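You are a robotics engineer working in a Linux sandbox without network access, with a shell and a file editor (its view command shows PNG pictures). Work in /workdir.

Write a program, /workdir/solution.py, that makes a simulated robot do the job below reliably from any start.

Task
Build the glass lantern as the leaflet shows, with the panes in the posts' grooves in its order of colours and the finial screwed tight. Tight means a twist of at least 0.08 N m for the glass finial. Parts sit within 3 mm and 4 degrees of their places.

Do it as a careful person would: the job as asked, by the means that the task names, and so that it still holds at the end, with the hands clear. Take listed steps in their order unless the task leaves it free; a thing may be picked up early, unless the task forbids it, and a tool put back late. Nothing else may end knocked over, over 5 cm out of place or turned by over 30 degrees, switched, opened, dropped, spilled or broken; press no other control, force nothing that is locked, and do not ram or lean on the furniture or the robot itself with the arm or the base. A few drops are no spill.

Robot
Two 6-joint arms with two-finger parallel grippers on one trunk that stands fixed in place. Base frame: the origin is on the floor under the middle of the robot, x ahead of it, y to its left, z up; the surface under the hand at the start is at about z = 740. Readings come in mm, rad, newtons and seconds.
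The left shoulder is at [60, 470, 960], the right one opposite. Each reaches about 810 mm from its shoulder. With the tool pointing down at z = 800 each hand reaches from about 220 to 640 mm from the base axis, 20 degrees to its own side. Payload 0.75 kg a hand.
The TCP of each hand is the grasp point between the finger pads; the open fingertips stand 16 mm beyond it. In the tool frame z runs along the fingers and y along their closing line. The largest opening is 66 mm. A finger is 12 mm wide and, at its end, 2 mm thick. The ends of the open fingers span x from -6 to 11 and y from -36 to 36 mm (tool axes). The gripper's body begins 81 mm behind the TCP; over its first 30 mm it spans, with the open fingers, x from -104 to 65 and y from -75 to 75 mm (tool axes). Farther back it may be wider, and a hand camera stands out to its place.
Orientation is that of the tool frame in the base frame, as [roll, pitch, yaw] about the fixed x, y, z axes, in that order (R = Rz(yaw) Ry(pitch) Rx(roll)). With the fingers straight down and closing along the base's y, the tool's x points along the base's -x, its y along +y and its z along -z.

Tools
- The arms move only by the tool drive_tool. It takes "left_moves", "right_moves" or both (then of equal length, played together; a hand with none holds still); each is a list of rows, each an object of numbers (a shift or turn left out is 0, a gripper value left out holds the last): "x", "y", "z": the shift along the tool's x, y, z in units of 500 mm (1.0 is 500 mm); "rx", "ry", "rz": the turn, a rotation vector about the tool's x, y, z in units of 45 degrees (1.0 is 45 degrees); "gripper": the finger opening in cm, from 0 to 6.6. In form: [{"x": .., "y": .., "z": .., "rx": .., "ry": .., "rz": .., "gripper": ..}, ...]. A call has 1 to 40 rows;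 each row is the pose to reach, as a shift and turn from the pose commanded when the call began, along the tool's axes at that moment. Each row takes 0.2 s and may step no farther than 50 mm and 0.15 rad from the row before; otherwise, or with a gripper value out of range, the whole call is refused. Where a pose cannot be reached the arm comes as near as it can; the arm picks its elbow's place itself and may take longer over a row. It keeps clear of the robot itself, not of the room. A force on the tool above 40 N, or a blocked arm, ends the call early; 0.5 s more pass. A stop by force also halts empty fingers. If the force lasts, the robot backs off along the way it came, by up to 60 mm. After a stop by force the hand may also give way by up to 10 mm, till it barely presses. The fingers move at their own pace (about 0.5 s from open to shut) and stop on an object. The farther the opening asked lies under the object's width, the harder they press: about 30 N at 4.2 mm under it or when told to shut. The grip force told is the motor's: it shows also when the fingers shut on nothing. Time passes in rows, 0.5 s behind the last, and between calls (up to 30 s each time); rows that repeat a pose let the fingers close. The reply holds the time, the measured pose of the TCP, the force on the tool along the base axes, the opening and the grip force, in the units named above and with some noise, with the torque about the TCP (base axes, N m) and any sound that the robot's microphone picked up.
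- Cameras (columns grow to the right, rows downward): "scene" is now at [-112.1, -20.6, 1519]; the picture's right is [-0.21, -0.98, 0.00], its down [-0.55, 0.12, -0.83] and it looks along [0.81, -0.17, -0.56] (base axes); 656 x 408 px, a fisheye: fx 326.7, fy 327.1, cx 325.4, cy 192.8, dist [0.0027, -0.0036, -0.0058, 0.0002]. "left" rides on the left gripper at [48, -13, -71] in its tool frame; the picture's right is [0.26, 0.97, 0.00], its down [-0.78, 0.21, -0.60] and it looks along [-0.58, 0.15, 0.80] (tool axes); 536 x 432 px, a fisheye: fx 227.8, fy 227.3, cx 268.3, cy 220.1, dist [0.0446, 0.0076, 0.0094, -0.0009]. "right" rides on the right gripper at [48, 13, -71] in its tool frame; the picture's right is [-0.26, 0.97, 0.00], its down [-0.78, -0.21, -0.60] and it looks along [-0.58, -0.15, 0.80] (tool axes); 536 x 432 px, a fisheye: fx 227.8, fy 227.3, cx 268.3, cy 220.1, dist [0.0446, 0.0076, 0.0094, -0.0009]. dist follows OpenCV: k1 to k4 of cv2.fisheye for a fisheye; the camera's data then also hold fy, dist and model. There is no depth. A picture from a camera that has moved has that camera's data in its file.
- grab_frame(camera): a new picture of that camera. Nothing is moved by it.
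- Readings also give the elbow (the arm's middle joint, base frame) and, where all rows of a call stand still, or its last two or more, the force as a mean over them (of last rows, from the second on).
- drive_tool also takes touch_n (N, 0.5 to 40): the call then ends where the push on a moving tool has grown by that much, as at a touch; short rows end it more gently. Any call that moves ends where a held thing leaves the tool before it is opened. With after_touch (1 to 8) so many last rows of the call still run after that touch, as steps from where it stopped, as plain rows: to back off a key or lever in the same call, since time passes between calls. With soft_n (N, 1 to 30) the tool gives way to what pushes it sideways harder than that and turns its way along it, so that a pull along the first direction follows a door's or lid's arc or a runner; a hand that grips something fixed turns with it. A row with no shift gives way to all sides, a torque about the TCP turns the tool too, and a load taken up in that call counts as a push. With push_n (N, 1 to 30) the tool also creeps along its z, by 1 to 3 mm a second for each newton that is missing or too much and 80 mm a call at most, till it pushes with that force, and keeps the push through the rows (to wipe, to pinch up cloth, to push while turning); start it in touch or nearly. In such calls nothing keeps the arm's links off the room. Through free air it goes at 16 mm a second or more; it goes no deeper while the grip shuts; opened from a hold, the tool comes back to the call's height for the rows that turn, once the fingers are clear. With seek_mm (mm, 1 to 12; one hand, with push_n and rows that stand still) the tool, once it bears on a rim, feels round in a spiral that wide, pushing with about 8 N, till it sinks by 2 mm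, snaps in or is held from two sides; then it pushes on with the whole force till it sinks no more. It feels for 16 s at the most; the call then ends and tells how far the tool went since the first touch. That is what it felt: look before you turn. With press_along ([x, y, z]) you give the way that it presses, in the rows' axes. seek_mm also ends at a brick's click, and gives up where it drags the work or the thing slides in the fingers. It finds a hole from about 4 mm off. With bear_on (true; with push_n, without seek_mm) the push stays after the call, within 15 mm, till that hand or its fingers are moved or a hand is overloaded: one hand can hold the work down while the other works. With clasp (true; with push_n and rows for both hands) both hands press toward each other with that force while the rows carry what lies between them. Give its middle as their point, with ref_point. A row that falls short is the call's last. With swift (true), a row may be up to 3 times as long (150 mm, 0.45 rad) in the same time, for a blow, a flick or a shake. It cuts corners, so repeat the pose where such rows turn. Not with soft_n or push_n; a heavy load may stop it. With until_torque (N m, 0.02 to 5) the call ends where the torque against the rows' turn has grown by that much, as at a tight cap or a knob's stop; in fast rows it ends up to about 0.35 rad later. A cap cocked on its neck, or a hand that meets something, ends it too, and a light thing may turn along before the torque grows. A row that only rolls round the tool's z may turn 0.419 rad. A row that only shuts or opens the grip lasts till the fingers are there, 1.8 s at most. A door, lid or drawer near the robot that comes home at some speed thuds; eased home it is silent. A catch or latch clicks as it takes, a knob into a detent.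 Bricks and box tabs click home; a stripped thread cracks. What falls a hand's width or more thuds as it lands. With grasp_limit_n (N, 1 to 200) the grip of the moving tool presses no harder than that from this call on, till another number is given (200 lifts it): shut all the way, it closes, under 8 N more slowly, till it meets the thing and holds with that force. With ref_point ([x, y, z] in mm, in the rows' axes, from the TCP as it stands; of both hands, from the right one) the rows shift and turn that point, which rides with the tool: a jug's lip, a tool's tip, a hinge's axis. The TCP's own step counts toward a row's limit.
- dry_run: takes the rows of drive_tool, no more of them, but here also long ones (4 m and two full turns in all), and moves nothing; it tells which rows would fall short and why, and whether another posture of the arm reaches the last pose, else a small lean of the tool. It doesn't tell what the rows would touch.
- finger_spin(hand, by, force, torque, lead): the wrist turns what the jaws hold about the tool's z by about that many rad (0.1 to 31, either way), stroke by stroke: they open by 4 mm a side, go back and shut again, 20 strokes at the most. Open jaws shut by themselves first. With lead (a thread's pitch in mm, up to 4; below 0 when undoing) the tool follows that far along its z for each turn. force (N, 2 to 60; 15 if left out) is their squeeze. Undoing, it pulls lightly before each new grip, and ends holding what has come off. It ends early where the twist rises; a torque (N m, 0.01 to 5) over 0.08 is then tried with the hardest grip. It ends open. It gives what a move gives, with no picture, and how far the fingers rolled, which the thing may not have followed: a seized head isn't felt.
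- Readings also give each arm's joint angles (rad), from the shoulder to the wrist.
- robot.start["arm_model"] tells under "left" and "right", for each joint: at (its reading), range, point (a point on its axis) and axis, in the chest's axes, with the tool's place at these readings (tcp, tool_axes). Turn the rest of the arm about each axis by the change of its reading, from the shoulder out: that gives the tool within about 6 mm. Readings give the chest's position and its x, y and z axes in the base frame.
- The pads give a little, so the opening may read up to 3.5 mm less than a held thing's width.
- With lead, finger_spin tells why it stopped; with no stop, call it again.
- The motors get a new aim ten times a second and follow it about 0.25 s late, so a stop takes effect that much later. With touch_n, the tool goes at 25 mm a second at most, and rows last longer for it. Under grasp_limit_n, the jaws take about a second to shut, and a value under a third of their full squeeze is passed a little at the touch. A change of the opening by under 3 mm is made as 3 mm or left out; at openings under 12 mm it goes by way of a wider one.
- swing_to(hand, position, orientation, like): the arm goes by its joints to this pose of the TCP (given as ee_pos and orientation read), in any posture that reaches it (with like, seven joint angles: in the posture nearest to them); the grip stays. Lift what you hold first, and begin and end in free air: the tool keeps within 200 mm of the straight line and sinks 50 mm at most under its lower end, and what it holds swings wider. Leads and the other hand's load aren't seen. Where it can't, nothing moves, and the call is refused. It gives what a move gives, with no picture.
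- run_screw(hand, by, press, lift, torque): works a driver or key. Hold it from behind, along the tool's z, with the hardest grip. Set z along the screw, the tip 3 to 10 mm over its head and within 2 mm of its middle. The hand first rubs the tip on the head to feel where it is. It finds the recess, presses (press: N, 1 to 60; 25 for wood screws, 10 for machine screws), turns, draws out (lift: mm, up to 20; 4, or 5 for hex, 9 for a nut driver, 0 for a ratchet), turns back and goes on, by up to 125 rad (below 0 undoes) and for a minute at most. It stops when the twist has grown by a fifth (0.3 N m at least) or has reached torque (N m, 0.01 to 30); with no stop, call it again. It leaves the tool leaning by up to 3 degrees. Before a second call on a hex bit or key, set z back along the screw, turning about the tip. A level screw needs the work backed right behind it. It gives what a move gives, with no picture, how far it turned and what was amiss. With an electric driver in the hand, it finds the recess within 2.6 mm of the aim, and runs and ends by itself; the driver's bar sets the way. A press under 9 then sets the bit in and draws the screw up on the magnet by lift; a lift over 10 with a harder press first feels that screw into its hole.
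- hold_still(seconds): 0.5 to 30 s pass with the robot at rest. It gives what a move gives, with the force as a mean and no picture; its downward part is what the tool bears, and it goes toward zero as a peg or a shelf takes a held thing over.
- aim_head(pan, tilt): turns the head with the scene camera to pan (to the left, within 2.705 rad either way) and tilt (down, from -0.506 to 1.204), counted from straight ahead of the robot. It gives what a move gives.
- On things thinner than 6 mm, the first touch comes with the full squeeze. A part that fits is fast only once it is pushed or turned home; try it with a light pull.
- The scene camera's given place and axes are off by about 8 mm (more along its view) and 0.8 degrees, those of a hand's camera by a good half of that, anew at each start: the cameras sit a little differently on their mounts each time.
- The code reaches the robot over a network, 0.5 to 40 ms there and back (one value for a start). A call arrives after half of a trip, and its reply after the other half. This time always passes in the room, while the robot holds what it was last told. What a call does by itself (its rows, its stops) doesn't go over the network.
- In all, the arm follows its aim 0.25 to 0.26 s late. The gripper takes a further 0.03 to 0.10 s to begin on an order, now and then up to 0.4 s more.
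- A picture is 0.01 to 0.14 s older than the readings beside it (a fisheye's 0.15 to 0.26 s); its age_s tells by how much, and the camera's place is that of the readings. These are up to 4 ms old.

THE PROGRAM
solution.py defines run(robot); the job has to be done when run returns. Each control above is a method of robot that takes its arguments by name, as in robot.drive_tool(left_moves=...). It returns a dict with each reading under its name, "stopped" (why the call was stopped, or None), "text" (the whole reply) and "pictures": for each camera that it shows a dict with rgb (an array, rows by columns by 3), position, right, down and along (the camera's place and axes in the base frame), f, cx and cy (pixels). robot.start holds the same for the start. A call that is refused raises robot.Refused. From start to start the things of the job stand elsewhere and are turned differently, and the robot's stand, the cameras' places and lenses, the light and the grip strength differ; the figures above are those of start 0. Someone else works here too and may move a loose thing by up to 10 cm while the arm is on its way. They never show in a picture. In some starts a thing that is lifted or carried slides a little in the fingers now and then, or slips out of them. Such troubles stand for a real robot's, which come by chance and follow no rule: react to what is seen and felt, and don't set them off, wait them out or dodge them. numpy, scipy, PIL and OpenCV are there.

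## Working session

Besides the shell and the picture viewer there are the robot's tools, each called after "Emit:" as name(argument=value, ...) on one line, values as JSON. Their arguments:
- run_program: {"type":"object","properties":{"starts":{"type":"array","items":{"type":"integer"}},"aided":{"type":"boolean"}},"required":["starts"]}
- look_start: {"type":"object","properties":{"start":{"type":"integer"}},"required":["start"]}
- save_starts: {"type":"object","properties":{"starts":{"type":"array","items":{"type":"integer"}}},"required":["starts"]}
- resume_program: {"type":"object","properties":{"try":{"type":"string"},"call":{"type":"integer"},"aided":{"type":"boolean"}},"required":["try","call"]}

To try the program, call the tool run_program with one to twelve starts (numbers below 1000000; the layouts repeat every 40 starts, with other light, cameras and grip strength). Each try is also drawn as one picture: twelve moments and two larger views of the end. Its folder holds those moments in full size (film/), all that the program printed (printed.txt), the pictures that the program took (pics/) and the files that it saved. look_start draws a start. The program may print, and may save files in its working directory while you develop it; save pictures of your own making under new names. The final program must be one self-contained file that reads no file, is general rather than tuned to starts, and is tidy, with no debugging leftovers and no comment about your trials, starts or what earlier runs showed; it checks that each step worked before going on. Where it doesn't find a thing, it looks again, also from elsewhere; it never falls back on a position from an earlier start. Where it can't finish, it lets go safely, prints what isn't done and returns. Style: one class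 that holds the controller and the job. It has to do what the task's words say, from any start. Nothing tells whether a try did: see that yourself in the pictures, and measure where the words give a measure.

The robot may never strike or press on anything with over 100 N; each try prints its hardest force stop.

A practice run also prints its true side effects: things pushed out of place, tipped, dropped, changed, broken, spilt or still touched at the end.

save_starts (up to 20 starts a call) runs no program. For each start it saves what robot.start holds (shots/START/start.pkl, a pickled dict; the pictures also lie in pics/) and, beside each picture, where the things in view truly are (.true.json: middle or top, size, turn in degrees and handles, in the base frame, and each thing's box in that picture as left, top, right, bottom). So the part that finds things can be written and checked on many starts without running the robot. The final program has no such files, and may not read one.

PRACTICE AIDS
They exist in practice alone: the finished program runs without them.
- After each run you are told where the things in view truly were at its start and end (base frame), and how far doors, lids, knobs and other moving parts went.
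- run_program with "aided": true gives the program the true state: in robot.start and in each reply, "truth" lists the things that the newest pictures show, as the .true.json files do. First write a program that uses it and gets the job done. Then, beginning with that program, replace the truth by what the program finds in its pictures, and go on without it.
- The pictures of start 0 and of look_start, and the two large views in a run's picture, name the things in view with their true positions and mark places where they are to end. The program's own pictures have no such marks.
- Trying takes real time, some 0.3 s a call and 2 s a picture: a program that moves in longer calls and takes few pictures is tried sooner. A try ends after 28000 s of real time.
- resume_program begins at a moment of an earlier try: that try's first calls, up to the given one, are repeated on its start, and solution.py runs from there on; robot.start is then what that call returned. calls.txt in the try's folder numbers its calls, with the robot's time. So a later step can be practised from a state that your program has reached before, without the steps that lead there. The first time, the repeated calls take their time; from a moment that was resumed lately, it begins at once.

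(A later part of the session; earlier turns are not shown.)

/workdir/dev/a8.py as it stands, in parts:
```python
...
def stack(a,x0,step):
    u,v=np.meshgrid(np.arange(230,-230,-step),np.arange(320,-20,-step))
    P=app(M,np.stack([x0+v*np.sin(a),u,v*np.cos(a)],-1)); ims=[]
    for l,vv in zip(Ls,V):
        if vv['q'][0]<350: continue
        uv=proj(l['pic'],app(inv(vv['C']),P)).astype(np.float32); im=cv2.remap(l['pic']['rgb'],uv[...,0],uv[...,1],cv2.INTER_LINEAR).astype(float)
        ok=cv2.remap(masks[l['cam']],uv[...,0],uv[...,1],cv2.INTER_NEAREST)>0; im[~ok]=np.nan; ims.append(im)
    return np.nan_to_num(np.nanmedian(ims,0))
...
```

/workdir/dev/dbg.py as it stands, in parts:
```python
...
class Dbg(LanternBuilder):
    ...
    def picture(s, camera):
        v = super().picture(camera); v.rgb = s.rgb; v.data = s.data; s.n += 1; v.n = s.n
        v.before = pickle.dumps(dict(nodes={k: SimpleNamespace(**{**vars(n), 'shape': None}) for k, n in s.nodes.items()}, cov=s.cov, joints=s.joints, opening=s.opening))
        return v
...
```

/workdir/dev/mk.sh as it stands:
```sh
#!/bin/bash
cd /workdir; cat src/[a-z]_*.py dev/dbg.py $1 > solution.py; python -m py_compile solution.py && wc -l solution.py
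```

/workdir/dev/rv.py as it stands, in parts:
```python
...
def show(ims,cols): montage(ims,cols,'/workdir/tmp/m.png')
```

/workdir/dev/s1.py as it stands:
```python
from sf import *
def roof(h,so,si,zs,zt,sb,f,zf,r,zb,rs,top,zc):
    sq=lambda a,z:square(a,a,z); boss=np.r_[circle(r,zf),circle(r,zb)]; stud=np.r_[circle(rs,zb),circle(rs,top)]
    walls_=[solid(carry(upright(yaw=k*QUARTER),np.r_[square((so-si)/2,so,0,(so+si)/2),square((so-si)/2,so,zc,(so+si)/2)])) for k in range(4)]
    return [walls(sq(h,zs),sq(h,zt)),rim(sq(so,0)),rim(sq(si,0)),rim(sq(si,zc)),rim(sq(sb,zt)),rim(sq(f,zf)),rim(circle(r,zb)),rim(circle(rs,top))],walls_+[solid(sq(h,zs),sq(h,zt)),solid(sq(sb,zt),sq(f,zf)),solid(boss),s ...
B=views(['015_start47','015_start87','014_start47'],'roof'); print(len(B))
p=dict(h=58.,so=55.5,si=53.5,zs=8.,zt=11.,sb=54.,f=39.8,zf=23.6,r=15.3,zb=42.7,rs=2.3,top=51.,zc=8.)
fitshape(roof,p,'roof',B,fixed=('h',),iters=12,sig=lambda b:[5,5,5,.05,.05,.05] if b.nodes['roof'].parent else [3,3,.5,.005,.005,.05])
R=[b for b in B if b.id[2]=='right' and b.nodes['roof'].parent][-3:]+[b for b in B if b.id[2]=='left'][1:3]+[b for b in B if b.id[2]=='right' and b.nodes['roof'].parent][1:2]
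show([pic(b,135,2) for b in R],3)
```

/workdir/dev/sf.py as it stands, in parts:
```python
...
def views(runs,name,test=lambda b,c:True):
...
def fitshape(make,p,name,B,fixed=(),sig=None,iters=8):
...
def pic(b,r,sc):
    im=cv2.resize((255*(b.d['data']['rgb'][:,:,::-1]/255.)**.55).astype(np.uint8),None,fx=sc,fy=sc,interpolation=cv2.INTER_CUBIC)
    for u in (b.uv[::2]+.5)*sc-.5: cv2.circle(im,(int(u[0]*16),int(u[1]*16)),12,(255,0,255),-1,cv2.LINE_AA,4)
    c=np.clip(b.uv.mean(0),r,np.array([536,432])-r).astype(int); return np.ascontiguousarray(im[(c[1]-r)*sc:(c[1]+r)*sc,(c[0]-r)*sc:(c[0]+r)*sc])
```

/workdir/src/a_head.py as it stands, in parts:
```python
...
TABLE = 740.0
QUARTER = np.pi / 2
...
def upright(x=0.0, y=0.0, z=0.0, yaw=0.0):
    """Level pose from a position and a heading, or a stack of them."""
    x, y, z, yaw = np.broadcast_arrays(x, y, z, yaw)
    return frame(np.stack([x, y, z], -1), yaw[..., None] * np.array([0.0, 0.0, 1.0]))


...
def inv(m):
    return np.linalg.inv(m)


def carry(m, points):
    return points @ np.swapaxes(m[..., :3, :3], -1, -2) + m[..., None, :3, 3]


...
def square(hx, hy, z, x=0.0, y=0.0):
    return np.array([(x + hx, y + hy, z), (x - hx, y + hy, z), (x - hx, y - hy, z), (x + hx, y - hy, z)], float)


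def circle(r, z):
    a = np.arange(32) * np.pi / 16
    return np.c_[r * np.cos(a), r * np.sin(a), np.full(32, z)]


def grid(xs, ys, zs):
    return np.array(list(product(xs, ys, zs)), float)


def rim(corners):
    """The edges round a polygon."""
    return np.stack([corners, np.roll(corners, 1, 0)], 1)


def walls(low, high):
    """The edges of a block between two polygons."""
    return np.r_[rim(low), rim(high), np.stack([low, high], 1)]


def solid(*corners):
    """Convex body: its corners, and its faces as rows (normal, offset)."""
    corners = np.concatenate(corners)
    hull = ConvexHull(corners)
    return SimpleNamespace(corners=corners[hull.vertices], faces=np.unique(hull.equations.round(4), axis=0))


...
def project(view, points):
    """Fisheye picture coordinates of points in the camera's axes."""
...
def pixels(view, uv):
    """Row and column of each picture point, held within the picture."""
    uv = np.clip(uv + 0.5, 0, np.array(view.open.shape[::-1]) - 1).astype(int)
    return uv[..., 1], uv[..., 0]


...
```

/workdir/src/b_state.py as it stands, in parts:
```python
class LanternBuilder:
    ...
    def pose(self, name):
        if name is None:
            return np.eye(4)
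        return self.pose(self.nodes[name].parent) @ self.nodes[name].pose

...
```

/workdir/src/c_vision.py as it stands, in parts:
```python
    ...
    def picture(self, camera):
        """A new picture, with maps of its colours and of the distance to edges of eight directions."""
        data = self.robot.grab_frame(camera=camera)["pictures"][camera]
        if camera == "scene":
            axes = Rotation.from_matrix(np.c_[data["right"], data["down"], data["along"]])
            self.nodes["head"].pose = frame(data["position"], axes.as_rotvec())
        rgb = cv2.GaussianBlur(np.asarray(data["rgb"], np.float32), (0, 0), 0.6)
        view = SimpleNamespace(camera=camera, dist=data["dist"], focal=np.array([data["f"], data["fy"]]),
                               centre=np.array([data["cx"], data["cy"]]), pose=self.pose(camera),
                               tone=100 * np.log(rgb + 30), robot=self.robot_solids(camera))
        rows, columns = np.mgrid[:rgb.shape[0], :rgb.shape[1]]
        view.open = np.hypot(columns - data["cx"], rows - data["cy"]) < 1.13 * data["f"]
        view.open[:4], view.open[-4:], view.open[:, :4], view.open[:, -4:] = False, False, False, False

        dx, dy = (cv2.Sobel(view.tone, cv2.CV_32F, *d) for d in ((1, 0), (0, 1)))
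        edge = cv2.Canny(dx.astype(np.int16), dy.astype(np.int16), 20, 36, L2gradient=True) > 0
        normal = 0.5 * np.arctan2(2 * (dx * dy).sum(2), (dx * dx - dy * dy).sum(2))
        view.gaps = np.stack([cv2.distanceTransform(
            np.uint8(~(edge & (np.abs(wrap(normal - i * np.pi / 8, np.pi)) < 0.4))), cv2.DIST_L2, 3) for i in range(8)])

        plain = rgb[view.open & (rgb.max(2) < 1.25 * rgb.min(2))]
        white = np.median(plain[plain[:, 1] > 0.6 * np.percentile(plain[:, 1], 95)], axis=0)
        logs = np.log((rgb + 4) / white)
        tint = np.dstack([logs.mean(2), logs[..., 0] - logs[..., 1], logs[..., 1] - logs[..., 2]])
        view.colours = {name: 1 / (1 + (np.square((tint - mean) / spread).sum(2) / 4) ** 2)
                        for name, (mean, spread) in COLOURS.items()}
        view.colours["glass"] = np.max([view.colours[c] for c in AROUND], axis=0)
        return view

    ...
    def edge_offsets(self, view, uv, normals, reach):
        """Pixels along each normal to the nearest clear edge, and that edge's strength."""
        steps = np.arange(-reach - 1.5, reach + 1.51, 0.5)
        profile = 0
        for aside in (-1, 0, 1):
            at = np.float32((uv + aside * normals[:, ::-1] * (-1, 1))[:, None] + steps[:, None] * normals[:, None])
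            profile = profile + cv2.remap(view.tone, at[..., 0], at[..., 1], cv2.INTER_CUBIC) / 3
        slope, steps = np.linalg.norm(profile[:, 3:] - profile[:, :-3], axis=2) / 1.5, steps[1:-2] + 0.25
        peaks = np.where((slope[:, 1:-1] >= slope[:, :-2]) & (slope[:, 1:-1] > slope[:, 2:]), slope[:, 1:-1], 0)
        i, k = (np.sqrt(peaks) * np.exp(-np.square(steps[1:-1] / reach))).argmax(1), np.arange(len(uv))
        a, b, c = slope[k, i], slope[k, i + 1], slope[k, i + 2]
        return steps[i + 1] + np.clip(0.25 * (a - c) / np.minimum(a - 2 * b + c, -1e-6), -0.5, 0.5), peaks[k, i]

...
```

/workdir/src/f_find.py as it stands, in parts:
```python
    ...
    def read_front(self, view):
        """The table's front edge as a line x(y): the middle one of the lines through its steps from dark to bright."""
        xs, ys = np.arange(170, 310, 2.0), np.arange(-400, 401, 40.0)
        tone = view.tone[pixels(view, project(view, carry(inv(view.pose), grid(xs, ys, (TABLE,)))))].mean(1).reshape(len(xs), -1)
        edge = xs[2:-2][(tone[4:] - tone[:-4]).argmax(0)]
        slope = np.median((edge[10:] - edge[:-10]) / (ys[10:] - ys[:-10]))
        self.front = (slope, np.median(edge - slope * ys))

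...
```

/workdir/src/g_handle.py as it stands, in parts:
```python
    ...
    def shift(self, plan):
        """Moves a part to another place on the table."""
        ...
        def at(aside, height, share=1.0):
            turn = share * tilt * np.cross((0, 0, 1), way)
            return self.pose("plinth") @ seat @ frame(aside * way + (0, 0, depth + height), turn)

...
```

View /workdir/tmp/m.png

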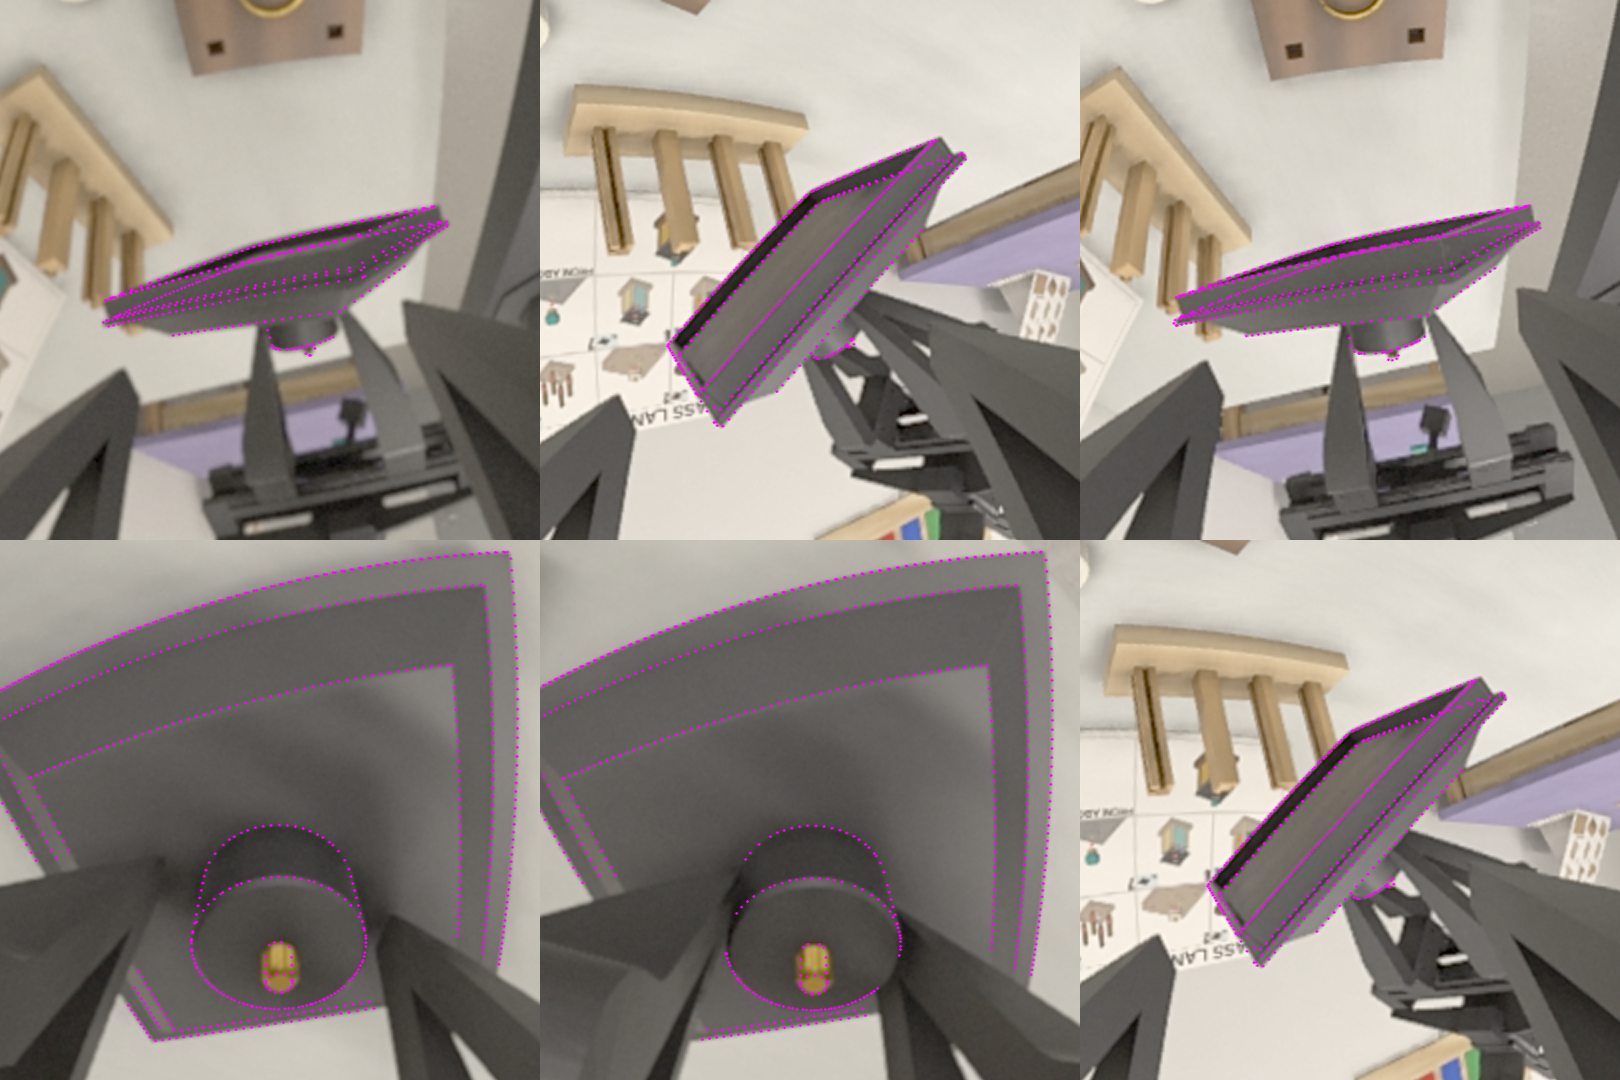

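```bash
cd /workdir/dev; cat > s2.py <<'E'
from sf import *
def roof(h,so,si,zs,zt,sb,f,zf,r,zb,zc):
    sq=lambda a,z:square(a,a,z); boss=np.r_[circle(r,zf),circle(r,zb)]
    walls_=[solid(carry(upright(yaw=k*QUARTER),np.r_[square(.1,so,0,so-.1),square(1,so,zc,so-1)])) for k in range(4)]
    return [walls(sq(h,zs),sq(h,zt)),rim(sq(so,0)),rim(sq(si,zc)),rim(sq(sb,zt)),rim(sq(f,zf)),rim(circle(r,zb))],walls_+[solid(sq(h,zs),sq(h,zt)),solid(sq(sb,zt),sq(f,zf)),solid(boss)],[boss]
B=views(['015_start47','015_start87'],'roof',lambda b,c:c=='right')
p=dict(h=58.,so=55.1,si=53,zs=8.,zt=10.5,sb=52.2,f=39.8,zf=23.5,r=16,zb=42.5,zc=8.)
fitshape(roof,p,'roof',B,fixed=('h','zs','zt','sb','f','zf','r','zb','zc'))
def fin(rc,hc,rh,r,z1,z2,zt,ru,re_,top):
    collar=np.r_[circle(rc,0),circle(rc,hc)]; a=np.array([.5,.8,1.1,1.4]); knob=np.concatenate([circle(ru,hc),circle(r,z1),circle(r,z2)]+[circle(re_*np.cos(x),zt+(top-zt)*np.sin(x)) for x in a])
    return [rim(circle(rc,0)),rim(circle(rh,0)),rim(circle(rc,hc)),rim(circle(r,z1)),rim(circle(r,z2))],[solid(collar),solid(knob)],[collar,knob]
B=views(['015_start47','015_start87','013_start67'],'finial')
p=dict(rc=8.,hc=10.,rh=2.5,r=14.,z1=13.,z2=21.,zt=19.,ru=9.,re_=14.,top=28.)
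fitshape(fin,p,'finial',B,fixed=('top','r'),iters=14,sig=lambda b:[5,5,5,.08,.08,.001] if b.nodes['finial'].parent else [3,3,.5,.005,.005,.001])
print([b.id[1:] for b in B]); F=[b for b in B if b.id[2]=='left'][1:6:2]+[b for b in B if b.id[2]=='right'][2:4]
def light(r,h): 
    body=np.r_[circle(r,0),circle(r,h)]; return [rim(circle(r,h))],[solid(body),solid(square(3,3,19),square(2,2,38))],[body]
B=views(['013_start70','013_start47'],'tea light',lambda b,c: b.nodes['tea light'].parent is None or b.nodes['tea light'].parent=='plinth')
p=dict(r=19.,h=19.); fitshape(light,p,'tea light',B,sig=lambda b:[3,3,.3,.003,.003,.001]); print([(b.id[1],round(b.pose('tea light')[2,3],1),b.shift[2].round(1)) for b in B])
def plinth(w,h,s,hs,ro,ri,zr):
    ring=[solid(np.r_[circle(ro,h)[[i,i-1]],circle(ri,h)[[i,i-1]],circle(ro,zr)[[i,i-1]],circle(ri,zr)[[i,i-1]]]) for i in range(32)]
    return [walls(square(w,w,0),square(w,w,h)),rim(circle(ro,zr)),rim(circle(ri,zr)),rim(circle(ro,h)),rim(circle(ri,h))]+[rim(square(hs,hs,h,x,y)) for x,y,_ in square(s,s,0)],[solid(square(w,w,0),square(w,w,h))]+ring,[]
B=views(['013_start70','013_start67'],'plinth',lambda b,c:b.nodes['tea light'].parent is None)[:14]
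p=dict(w=64.,h=24.,s=43.,hs=5.7,ro=22.8,ri=19.6,zr=30.); fitshape(plinth,p,'plinth',B,fixed=('w',))
show([pic(b,45,4) for b in F]+[pic(B[2],60,3)],6)
E
python s2.py
```

```text
{'so': (54.95, 0.23), 'si': (58.07, 0.16)} [0.59 0.88 0.8 ]
{'rc': (8.74, 0.05), 'hc': (9.35, 0.11), 'rh': (2.56, 0.14), 'z1': (12.6, 0.09), 'z2': (21.89, 0.1), 'zt': (23.4, 2.07), 'ru': (8.83, 4.47), 're_': (11.97, 1.21)} [0.66 0.8  0.79 0.8  0.72 0.83 0.71 0.76 0.69 0.81 0.67 0.74 0.74 0.86 0.86 0.87 0.87 0.83 0.83 0.72 0.83 0.78 0.83 0.81 0.84 0.74 0.9  0.86 0.83 0.83 0.85 0.87 0.83]
[(19, 'right'), (20, 'right'), (21, 'right'), (22, 'right'), (23, 'right'), (24, 'left'), (25, 'right'), (26, 'left'), (27, 'right'), (28, 'left'), (29, 'right'), (30, 'right'), (19, 'right'), (20, 'right'), (21, 'right'), (22, 'right'), (23, 'right'), (24, 'right'), (25, 'left'), (26, 'right'), (27, 'left'), (28, 'right'), (29, 'left'), (30, 'right'), (31, 'right'), (7, 'right'), (8, 'right'), (9, 'right'), (10, 'right'), (11, 'right'), (12, 'right'), (13, 'right'), (14, 'right')]
{'r': (19.32, 0.03), 'h': (18.19, 0.07)} [0.9  0.88 0.69 0.82 0.86 0.69 0.72 0.75 0.73]
[(13, np.float64(740.1), np.float64(-0.1)), (14, np.float64(740.2), np.float64(-0.1)), (15, np.float64(740.2), np.float64(0.1)), (21, np.float64(765.4), np.float64(-0.4)), (13, np.float64(740.1), np.float64(-0.0)), (14, np.float64(740.2), np.float64(0.0)), (15, np.float64(740.2), np.float64(0.4)), (16, np.float64(740.2), np.float64(0.3)), (17, np.float64(740.2), np.float64(0.2))]
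{'h': (19.5, 0.6), 's': (43.17, 0.01), 'hs': (5.84, 0.01), 'ro': (22.5, 0.01), 'ri': (19.82, 0.01), 'zr': (25.61, 0.6)} [0.85 0.9  0.85 0.84 0.79 0.89 0.94 0.92 0.9  0.91 0.9  0.88 0.9 ]
```

View /workdir/tmp/m.png

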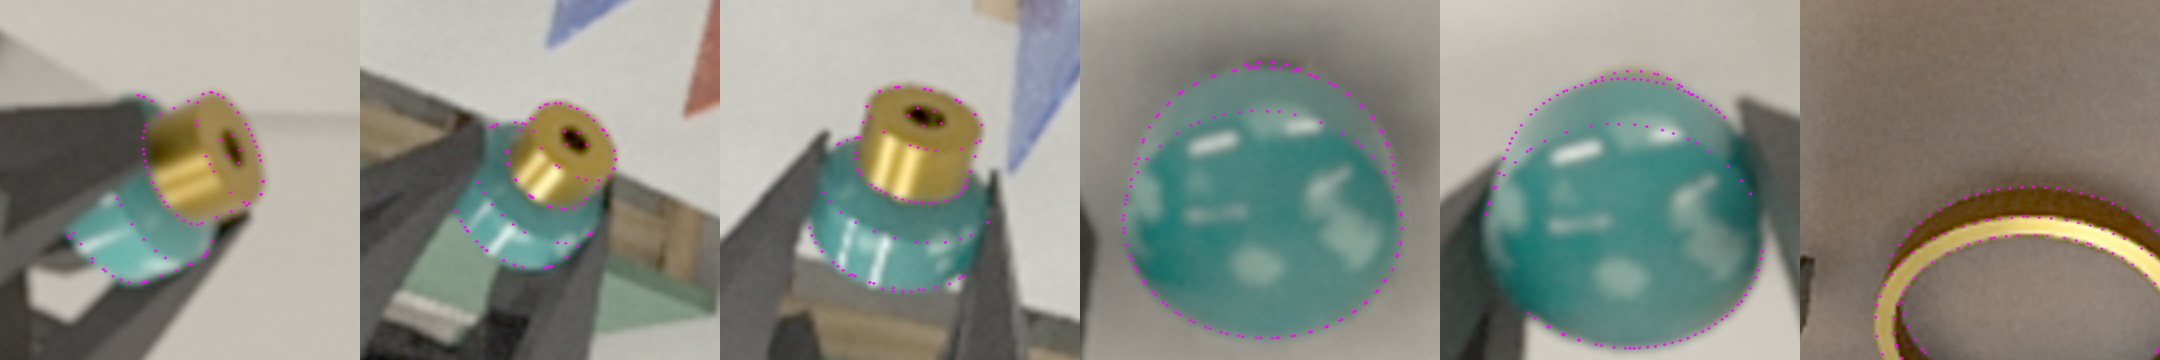

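```bash
cd /workdir; python - <<'E'
s=open('src/c_vision.py').read()
s=s.replace("tone=100 * np.log(rgb + 30), robot=","rgb=rgb, robot=")
s=s.replace("cv2.Sobel(view.tone, cv2.CV_32F, *d)","cv2.Sobel(100 * np.log(rgb + 30), cv2.CV_32F, *d)")
s=s.replace("cv2.remap(view.tone, at[..., 0], at[..., 1], cv2.INTER_CUBIC) / 3\n","cv2.remap(view.rgb, at[..., 0], at[..., 1], cv2.INTER_CUBIC) / 3\n        profile = 100 * profile / (profile.mean(1, keepdims=True) + 30)\n")
open('src/c_vision.py','w').write(s)
s=open('src/f_find.py').read()
s=s.replace("tone = view.tone[pixels(view, project(view, carry(inv(view.pose), grid(xs, ys, (TABLE,)))))].mean(1).reshape(len(xs), -1)","at = pixels(view, project(view, carry(inv(view.pose), grid(xs, ys, (TABLE,)))))\n        tone = view.rgb[at].mean(1).reshape(len(xs), -1)").replace("np.arange(170, 310, 2.0)","np.arange(170, 330, 2.0)")
open('src/f_find.py','w').write(s)
s=open('dev/dbg.py').read()
s=s.replace("v.rgb = s.rgb; ","")
open('dev/dbg.py','w').write(s)
E
cd dev; sed -i 's/^fitshape(roof.*//; s/^show.*//; s/^print(\[b.id.*//' s2.py; sed -i "s/fixed=('w',)/fixed=('w','h')/" s2.py; python s2.py; sed -i 's/^show.*//' s1.py; python s1.py
cat > s3.py <<'E'
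from sf import *
def post(w,g,e,L,t):
    section = np.array([(w, w), (g, w), (g, e), (-g, e), (-g, w), (-w, w), (-w, -w), (w, -w), (w, -g), (e, -g), (e, g), (w, g)])
    foot, top = (np.c_[section, np.full(12, z)] for z in (t, L))
    return [rim(top), rim(square(w, w, t)), np.stack([foot, top], 1)[[0, 1, 4, 5, 6, 7, 8, 11]]],[solid(square(w, w, t), square(w, w, L))],[]
B=views(['013_start70'],'post 1')[:3]
p=dict(w=9.,g=2.6,e=4.1,L=129.,t=14.); fitshape(post,p,'post 1',B,fixed=('t',),sig=lambda b:[1,1,.3,.01,.01,.03])
E
python s3.py
```

```text
{'rc': (8.89, 0.04), 'hc': (8.98, 0.11), 'rh': (2.9, 0.12), 'z1': (12.75, 0.09), 'z2': (22.31, 0.09), 'zt': (21.21, 1.95), 'ru': (10.06, 0.74), 're_': (13.69, 1.13)} [0.76 0.81 0.86 0.83 0.72 0.86 0.74 0.87 0.7  0.84 0.7  0.74 0.77 0.9  0.9  0.91 0.91 0.85 0.87 0.84 0.89 0.82 0.86 0.89 0.89 0.77 0.92 0.88 0.84 0.85 0.88 0.89 0.84]
{'r': (19.27, 0.03), 'h': (18.19, 0.07)} [0.91 0.87 0.69 0.81 0.84 0.7  0.72 0.73 0.72]
[(13, np.float64(740.1), np.float64(-0.1)), (14, np.float64(740.2), np.float64(-0.0)), (15, np.float64(740.2), np.float64(0.1)), (21, np.float64(765.4), np.float64(-0.5)), (13, np.float64(740.1), np.float64(-0.1)), (14, np.float64(740.2), np.float64(0.1)), (15, np.float64(740.2), np.float64(0.4)), (16, np.float64(740.2), np.float64(0.3)), (17, np.float64(740.2), np.float64(0.3))]
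{'s': (43.13, 0.01), 'hs': (5.97, 0.01), 'ro': (22.38, 0.01), 'ri': (19.85, 0.01), 'zr': (30.21, 0.03)} [0.93 0.84 0.84 0.9  0.85 0.85 0.96 0.95 0.93 0.94 0.94 0.92 0.94]
21
{'so': (55.48, 0.22), 'si': (55.41, 0.18), 'zs': (8.49, 0.07), 'zt': (10.84, 0.09), 'sb': (52.18, 0.01), 'f': (39.72, 0.01), 'zf': (23.56, 0.09), 'r': (15.88, 0.01), 'zb': (42.93, 0.09), 'rs': (2.12, 0.03), 'top': (50.92, 0.1), 'zc': (7.87, 0.06)} [0.82 0.81 0.84 0.77 0.77 0.76 0.54 0.78 0.84 0.87 0.86 0.85 0.79 0.81 0.85 0.79 0.74 0.79 0.85 0.82 0.72]
{'w': (9.03, 0.05), 'g': (2.74, 0.03), 'e': (4.06, 0.15), 'L': (128.75, 0.25)} [0.86 0.8  0.76]
```

```bash
cd /workdir; ls; wc -l src/* dev/*; cat src/a_head.py
```

```text
__pycache__
dev
pics
runs
shots
solution.py
src
start0
tmp
   323 src/a_head.py
   134 src/b_state.py
   286 src/c_vision.py
   134 src/d_move.py
   100 src/e_plan.py
    83 src/f_find.py
   105 src/g_handle.py
    62 src/h_job.py
    14 dev/a1.py
     6 dev/a2.py
    21 dev/a3.py
    28 dev/a4.py
    24 dev/a5.py
    20 dev/a6.py
    14 dev/a7.py
    18 dev/a8.py
    48 dev/a9.py
    11 dev/b1.py
    15 dev/b2.py
    20 dev/b3.py
    22 dev/b4.py
    13 dev/b5.py
    49 dev/ba.py
    58 dev/base.py
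    54 dev/dbg.py
    30 dev/e1.py
    26 dev/e2.py
    16 dev/e3.py
    47 dev/fing.py
    20 dev/lay.py
     0 dev/layouts.json
     2 dev/mk.sh
    19 dev/mock.py
    12 dev/montage.py
    23 dev/o1.py
    20 dev/off.py
    24 dev/p1.py
    15 dev/p2.py
    42 dev/p3.py
    13 dev/plot.py
    26 dev/rv.py
    10 dev/s1.py
    25 dev/s2.py
     7 dev/s3.py
    40 dev/sf.py
    14 dev/sh.py
    23 dev/tab.py
   150 dev/vis.py
    49 dev/x1.py
    26 dev/x2.py
    48 dev/x3.py
    20 dev/x4.py
     5 dev/x5.py
    11 dev/x6.py
    14 dev/xc.py
  2439 total
"""Builds the glass lantern: tea light, four posts, four panes, roof and finial.

The arms are soft and read some degrees off, so one Kalman filter holds the pose of every
part together with the errors of joints and cameras.  It is fed by fitting edge models of
the parts to the pictures.  The last millimetre of each fit is found by touch.
Units: mm, rad, N.  Poses are 4x4 matrices; a part's origin is the middle of its foot.
"""
from functools import cache
from itertools import permutations, product
from types import SimpleNamespace

import cv2
import numpy as np
from scipy.spatial import ConvexHull
from scipy.spatial.transform import Rotation

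SIDE = {"left": 1, "right": -1}
TOOLS = [f"{hand} tool" for hand in SIDE]
TABLE = 740.0
QUARTER = np.pi / 2

# The arms: link lengths, joint limits with a reserve, and how far each joint sags and sticks.
SHOULDER, UPPER_ARM, FOREARM, HAND = (60.0, 470.0, 960.0), (59.5, 0.0, 300.0), 300.0, 199.8
JOINT_LOW = np.array([-2.0, -1.5, 0.5, -2.7, 0.2, -2.95])
JOINT_HIGH = np.array([2.4, 1.18, 2.9, 2.7, 2.15, 2.95])
SAG = np.array([0.0, 0.020, 0.009, 0.0, 0.0, 0.0])
STICK = np.array([0.0045, 0.012, 0.006, 0.0015, 0.0015, 0.0035])
OPEN = 66.0
PAD = (2.5, 0.0, 8.0)

# Edges of one finger that its own camera sees (tool axes, y from the pad).
FINGER_EDGES = np.array([
    [[6.1, 0.17, 16.86], [-0.35, 0.04, 16.58]], [[-3.08, 0.41, 13.1], [-24.94, 6.37, -48.7]],
    [[8.22, 3.3, 14.78], [17.74, 22.78, -31.64]], [[9.08, 6.48, -40.32], [6.63, 4.29, -25.24]],
    [[11.2, 6.74, -44.32], [17.4, 7.38, -50.85]], [[14.31, 7.75, -55.22], [6.66, 7.72, -55.23]]])

# The parts.
PLINTH_HEIGHT, SOCKET, TENON, POST_LENGTH, PANE_HEIGHT = 24.0, 43.0, 14.0, 129.0, 113.0
POSTS = [f"post {i}" for i in range(4)]
PANES = [f"pane {i}" for i in range(4)]
LARGE, SMALL = ("plinth", "roof", "pane stand", "post stand"), ("tea light", "finial")
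LOOSE = ("roof", "tea light", "finial")
# The leaflet: colours round the lantern, anticlockwise from above, and the order of fitting.
AROUND = ("teal", "yellow", "red", "blue")
FITTING = ("blue", "red", "yellow", "teal")

# Colours against the table's white, as logs: brightness, red / green, green / blue; mean and spread.
COLOURS = {
    "walnut": ((-0.85, 0.27, 0.24), (0.25, 0.08, 0.10)),
    "oak": ((-0.60, 0.23, 0.40), (0.35, 0.09, 0.14)),
    "pine": ((-0.35, 0.17, 0.30), (0.25, 0.07, 0.10)),
    "slate": ((-1.15, 0.00, -0.02), (0.30, 0.07, 0.08)),
    "ivory": ((0.08, 0.04, 0.08), (0.10, 0.04, 0.05)),
    "flame": ((-0.35, 0.22, 0.70), (0.35, 0.15, 0.40)),
    "yellow": ((-0.50, 0.21, 0.85), (0.35, 0.12, 0.25)),
    "red": ((-1.15, 0.90, 0.42), (0.40, 0.35, 0.25)),
    "blue": ((-0.75, -0.22, -0.55), (0.40, 0.20, 0.30)),
    "teal": ((-0.55, -0.70, 0.03), (0.45, 0.35, 0.13)),
}


class Setback(Exception):
    """A step did not work."""


def frame(p=(0, 0, 0), turn=(0, 0, 0)):
    """Pose from a position and a rotation vector; both may be stacked."""
    p, turn = np.broadcast_arrays(np.asarray(p, float), np.asarray(turn, float))
    m = np.zeros(p.shape[:-1] + (4, 4))
    m[..., :3, :3], m[..., :3, 3], m[..., 3, 3] = Rotation.from_rotvec(turn.copy()).as_matrix(), p, 1
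    return m


def upright(x=0.0, y=0.0, z=0.0, yaw=0.0):
    """Level pose from a position and a heading, or a stack of them."""
    x, y, z, yaw = np.broadcast_arrays(x, y, z, yaw)
    return frame(np.stack([x, y, z], -1), yaw[..., None] * np.array([0.0, 0.0, 1.0]))


def twist(v):
    return frame(v[..., :3], v[..., 3:])


def untwist(m):
    return np.r_[m[:3, 3], Rotation.from_matrix(m[:3, :3]).as_rotvec()]


def inv(m):
    return np.linalg.inv(m)


def carry(m, points):
    return points @ np.swapaxes(m[..., :3, :3], -1, -2) + m[..., None, :3, 3]


def adjoint(m):
    out = np.zeros((6, 6))
    out[:3, :3] = out[3:, 3:] = m[:3, :3]
    out[:3, 3:] = np.cross(m[:3, 3], m[:3, :3].T).T
    return out


def spin(axis, angle):
    """Rotation matrix about x, y or z (0, 1, 2)."""
    i, j, m = (axis + 1) % 3, (axis + 2) % 3, np.eye(3)
    m[i, i] = m[j, j] = np.cos(angle)
    m[j, i], m[i, j] = np.sin(angle), -np.sin(angle)
    return m


def heading(m):
    return np.arctan2(m[1, 0], m[0, 0])


def wrap(angle, period=2 * np.pi):
    return (angle + period / 2) % period - period / 2


def forward(hand, q):
    """Tool pose, and a point on and the direction of each joint's axis."""
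    s, r, p = -SIDE[hand], np.eye(3), np.multiply(SHOULDER, (1, SIDE[hand], 1))
    links = ((2, s, (0, 0, 0)), (1, 1, UPPER_ARM), (1, 1, (0, 0, FOREARM)),
             (2, s, (0, 0, 0)), (1, 1, (0, 0, 0)), (2, s, (0, 0, HAND)))
    points, axes, tool = [], [], np.eye(4)
    for angle, (axis, sign, link) in zip(q, links):
        points.append(p)
        axes.append(sign * r[:, axis])
        r = r @ spin(axis, sign * angle)
        p = p + r @ link
    tool[:3, :3], tool[:3, 3] = r, p
    return tool, np.array(points), np.array(axes)


def inverse(hand, tool):
    """Joint angles (elbow up) for a tool pose, or for a stack of them; out of reach the arm is stretched."""
    s, upper, bend = -SIDE[hand], np.hypot(UPPER_ARM[0], UPPER_ARM[2]), np.arctan2(UPPER_ARM[0], UPPER_ARM[2])
    x, y, z = (tool[..., :3, 3] - HAND * tool[..., :3, 2] - np.multiply(SHOULDER, (1, SIDE[hand], 1))).T
    elbow = np.arccos(np.clip((x * x + y * y + z * z - upper ** 2 - FOREARM ** 2) / (2 * upper * FOREARM), -1, 1))
    waist = np.arctan2(y, x)
    lift = np.arctan2(np.hypot(x, y), z) - np.arctan2(FOREARM * np.sin(elbow), upper + FOREARM * np.cos(elbow))
    a, b, c = (tool[..., i, :3].T for i in range(3))
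    a, b = np.cos(waist) * a + np.sin(waist) * b, np.cos(waist) * b - np.sin(waist) * a
    a, c = np.cos(lift + elbow) * a - np.sin(lift + elbow) * c, np.sin(lift + elbow) * a + np.cos(lift + elbow) * c
    return np.array([s * waist, lift - bend, elbow + bend, s * np.arctan2(b[2], a[2]),
                     np.arccos(np.clip(c[2], -1, 1)), s * np.arctan2(c[1], -c[0])]).T


def mount(hand):
    """Where a hand's camera is meant to sit on the tool."""
    s, m = SIDE[hand], frame((48, -13 * SIDE[hand], -70.5))
    axes = [[0.2555 * s, -0.7755, -0.578], [0.967, 0.2055 * s, 0.153 * s], [0.0, -0.5975, 0.802]]
    m[:3, :3] = Rotation.from_matrix(axes).as_matrix()
    return m


def square(hx, hy, z, x=0.0, y=0.0):
    return np.array([(x + hx, y + hy, z), (x - hx, y + hy, z), (x - hx, y - hy, z), (x + hx, y - hy, z)], float)


def circle(r, z):
    a = np.arange(32) * np.pi / 16
    return np.c_[r * np.cos(a), r * np.sin(a), np.full(32, z)]


def grid(xs, ys, zs):
    return np.array(list(product(xs, ys, zs)), float)


def rim(corners):
    """The edges round a polygon."""
    return np.stack([corners, np.roll(corners, 1, 0)], 1)


def walls(low, high):
    """The edges of a block between two polygons."""
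    return np.r_[rim(low), rim(high), np.stack([low, high], 1)]


def solid(*corners):
    """Convex body: its corners, and its faces as rows (normal, offset)."""
    corners = np.concatenate(corners)
    hull = ConvexHull(corners)
    return SimpleNamespace(corners=corners[hull.vertices], faces=np.unique(hull.equations.round(4), axis=0))


def placed(body, m):
    normals = body.faces[:, :3] @ m[:3, :3].T
    return SimpleNamespace(corners=carry(m, body.corners), faces=np.c_[normals, body.faces[:, 3] - normals @ m[:3, 3]])


def along(edges, weights, count):
    """Points spread over edges in proportion to their weights, and the edges' directions there."""
    ends = np.cumsum(weights)
    at = (np.arange(count) + 0.5) * ends[-1] / count
    i = np.searchsorted(ends, at)
    run = edges[i, 1] - edges[i, 0]
    return edges[i, 1] - run * ((ends[i] - at) / weights[i])[:, None], run / np.linalg.norm(run, axis=1)[:, None]


def shape(edges, solids, paint, outlines=(), period=2 * np.pi):
    """A part's model.  Paint maps colours to points in the part; outlines are its round bodies."""
    edges = np.concatenate(edges)
    lengths = np.linalg.norm(edges[:, 1] - edges[:, 0], axis=1)
    cloud = np.concatenate([along(edges, lengths, int(lengths.sum() / 6))[0]] + [s.corners for s in solids])
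    return SimpleNamespace(edges=edges, solids=solids, paint=paint, outlines=outlines, period=period, cloud=cloud)


def block(hx, hy, height, paint):
    low, high = square(hx, hy, 0), square(hx, hy, height)
    return shape([walls(low, high)], [solid(low, high)], paint, period=np.pi)


def make_shapes():
    h = PLINTH_HEIGHT
    low, high = square(64, 64, 0), square(64, 64, h)
    sockets = [rim(square(5.7, 5.7, h, x, y)) for x, y, _ in square(SOCKET, SOCKET, 0)]
    spots = grid((-54, -27, 0, 27, 54), (-54, -27, 0, 27, 54), (h,))
    plinth = shape([walls(low, high), rim(circle(22.8, 30)), rim(circle(19.2, 30))] + sockets,
                   [solid(low, high)], {"walnut": spots}, period=QUARTER)

    w, g, e = 9.0, 2.6, 4.1
    section = np.array([(w, w), (g, w), (g, e), (-g, e), (-g, w), (-w, w), (-w, -w), (w, -w), (w, -g), (e, -g), (e, g), (w, g)])
    foot, top = (np.c_[section, np.full(12, z)] for z in (TENON, POST_LENGTH))
    post = shape([rim(top), rim(square(w, w, TENON)), np.stack([foot, top], 1)[[0, 1, 4, 5, 6, 7, 8, 11]]],
                 [solid(square(w, w, TENON), square(w, w, POST_LENGTH)), solid(square(5, 5, 0), square(5, 5, TENON))],
                 {"oak": grid((-3,), (-3,), (35, 65, 95, 123))})

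    low, high, flat = square(58.3, 58.3, 0), square(58.3, 58.3, 10), square(39.8, 39.8, 23.6)
    boss = solid(circle(15, 23.6), circle(15, 42.7))
    roof = shape([walls(low, high), rim(flat), rim(circle(15, 42.7))],
                 [solid(low, high), solid(square(52, 52, 10), flat), boss, solid(square(2, 2, 42), square(2, 2, 51))],
                 {"slate": grid((-51, -25, 25, 51), (-51, -25, 25, 51), (9,))}, [boss], QUARTER)

    body = solid(circle(19, 0), circle(19, 19))
    light = shape([rim(circle(19, 19))], [body, solid(square(3, 3, 19), square(2, 2, 38))],
                  {"ivory": circle(14, 19)[::4], "flame": grid((0,), (0,), (24, 27, 30, 33))}, [body], 0)

    knob = solid(circle(11, 9), circle(14, 13), circle(14, 21), circle(10, 26), circle(4, 28))
    finial = shape([rim(circle(8, 0))], [knob, solid(circle(8, 0), circle(8, 9))],
                   {"teal": np.r_[circle(9, 20)[::4], [(0, 0, 23)]]}, [knob], 0)

    return {"plinth": plinth, "post": post, "roof": roof, "tea light": light, "finial": finial,
            "pane": block(38.5, 2, PANE_HEIGHT, {"glass": grid((-28, 0, 28), (0,), (60, 100))}),
            "post stand": block(110, 35, 22, {"pine": grid((-100, -55, 0, 55, 100), (-26, 26), (22,))}),
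            "pane stand": block(108, 60, 26, {"pine": grid((-100, 0, 100), (-53, 0, 53), (26,))})}


@cache
def finger_solids(opening):
    out = []
    for s in (1, -1):
        blade = np.array([(-2, 0, 17), (7.6, 0, 17), (-2, 2.4, 17), (7.6, 2.4, 17), (-26, 6.5, -53), (11, 6.5, -44),
                          (-26, 26, -40), (19, 25, -36), (19, 7, -53)])
        for corners in (blade, grid((-27, 21), (7, 42), (-38, -81))):
            out.append(solid((corners + (0, opening / 2, 0)) * (1, s, 1)))
    return out


@cache
def gripper_solids(hand, opening):
    body = solid(grid((-104, 65), (-75, 75), (-81, -125)))
    camera = solid(carry(mount(hand), grid((-24, 24), (-24, 24), (-30, 6))))
    return finger_solids(opening) + [body, camera]


def leaning(tilt):
    """The tool pointing down and this much toward +x, with its camera on the low side."""
    return frame(turn=np.multiply.outer(np.pi - np.asarray(tilt), (0, 1, 0)))


def grasps(height, width, headings, tilts, best, shifts=(0,), pad=PAD):
    """Ways to take a part by its middle at this height: tool poses in its frame, and what speaks against each."""
    turn, tilt, shift = grid(np.arange(headings) * 2 * np.pi / headings, tilts, shifts).T
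    poses = upright(z=height, yaw=turn) @ upright(shift) @ leaning(tilt) @ inv(frame(pad))
    return SimpleNamespace(poses=poses, cost=np.square(tilt - best) + 0.003 * np.abs(shift), width=width,
                           opening=min(width + 20, OPEN))


def make_grasps():
    tilts = np.arange(0, 1, 0.15)
    return {"plinth": grasps(PLINTH_HEIGHT + 4, 45.6, 12, tilts, 0.1, pad=(4, 0, 14)),
            "tea light": grasps(16, 38, 24, tilts, 0.1, pad=(3, 0, 10)),
            "post": grasps(POST_LENGTH - 21, 18, 4, tilts, 0.2),
            "pane": grasps(PANE_HEIGHT - 17, 4, 2, tilts[:5], 0.15, (0, -15)),
            "roof": grasps(36, 30, 12, tilts, 0.1),
            "finial": grasps(17, 28, 24, tilts, 0.0)}


# Where the parts belong, in the plinth's frame.
QUARTERS = upright(yaw=np.arange(4) * QUARTER)
POST_SEATS = QUARTERS @ upright(-SOCKET, -SOCKET, PLINTH_HEIGHT - TENON)
PANE_SEATS = (QUARTERS[:, None] @ upright(0, -SOCKET, PLINTH_HEIGHT) @ QUARTERS[::2]).reshape(8, 4, 4)
ROOF_SEATS = QUARTERS @ upright(z=PLINTH_HEIGHT - TENON + POST_LENGTH - 4)
LIGHT_SEATS = upright(z=PLINTH_HEIGHT, yaw=np.arange(12) * np.pi / 6)
FINIAL_SEATS = LIGHT_SEATS @ upright(z=ROOF_SEATS[0, 2, 3] + 42.7 - PLINTH_HEIGHT)
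SEATS = {"roof": ROOF_SEATS, "tea light": LIGHT_SEATS, "finial": FINIAL_SEATS}


def project(view, points):
    """Fisheye picture coordinates of points in the camera's axes."""
    r = np.hypot(points[..., 0], points[..., 1]) + 1e-9
    t = np.arctan2(r, points[..., 2])
    k, t2 = view.dist, t * t
    d = t * (1 + t2 * (k[0] + t2 * (k[1] + t2 * (k[2] + t2 * k[3])))) / r
    return points[..., :2] * d[..., None] * view.focal + view.centre


def pixels(view, uv):
    """Row and column of each picture point, held within the picture."""
    uv = np.clip(uv + 0.5, 0, np.array(view.open.shape[::-1]) - 1).astype(int)
    return uv[..., 1], uv[..., 0]


def hidden(eye, points, solids, grown):
    """Which points lie behind or in one of the solids, each grown by that much."""
    out, rays = np.zeros(len(points), bool), points - eye
    for body in solids:
        slope = rays @ body.faces[:, :3].T + 1e-12
        t = (grown - body.faces[:, 3] - body.faces[:, :3] @ eye) / slope
        out |= np.where(slope < 0, t, 0).max(1).clip(0) < np.where(slope > 0, t, 1).min(1).clip(None, 1)
    return out
```

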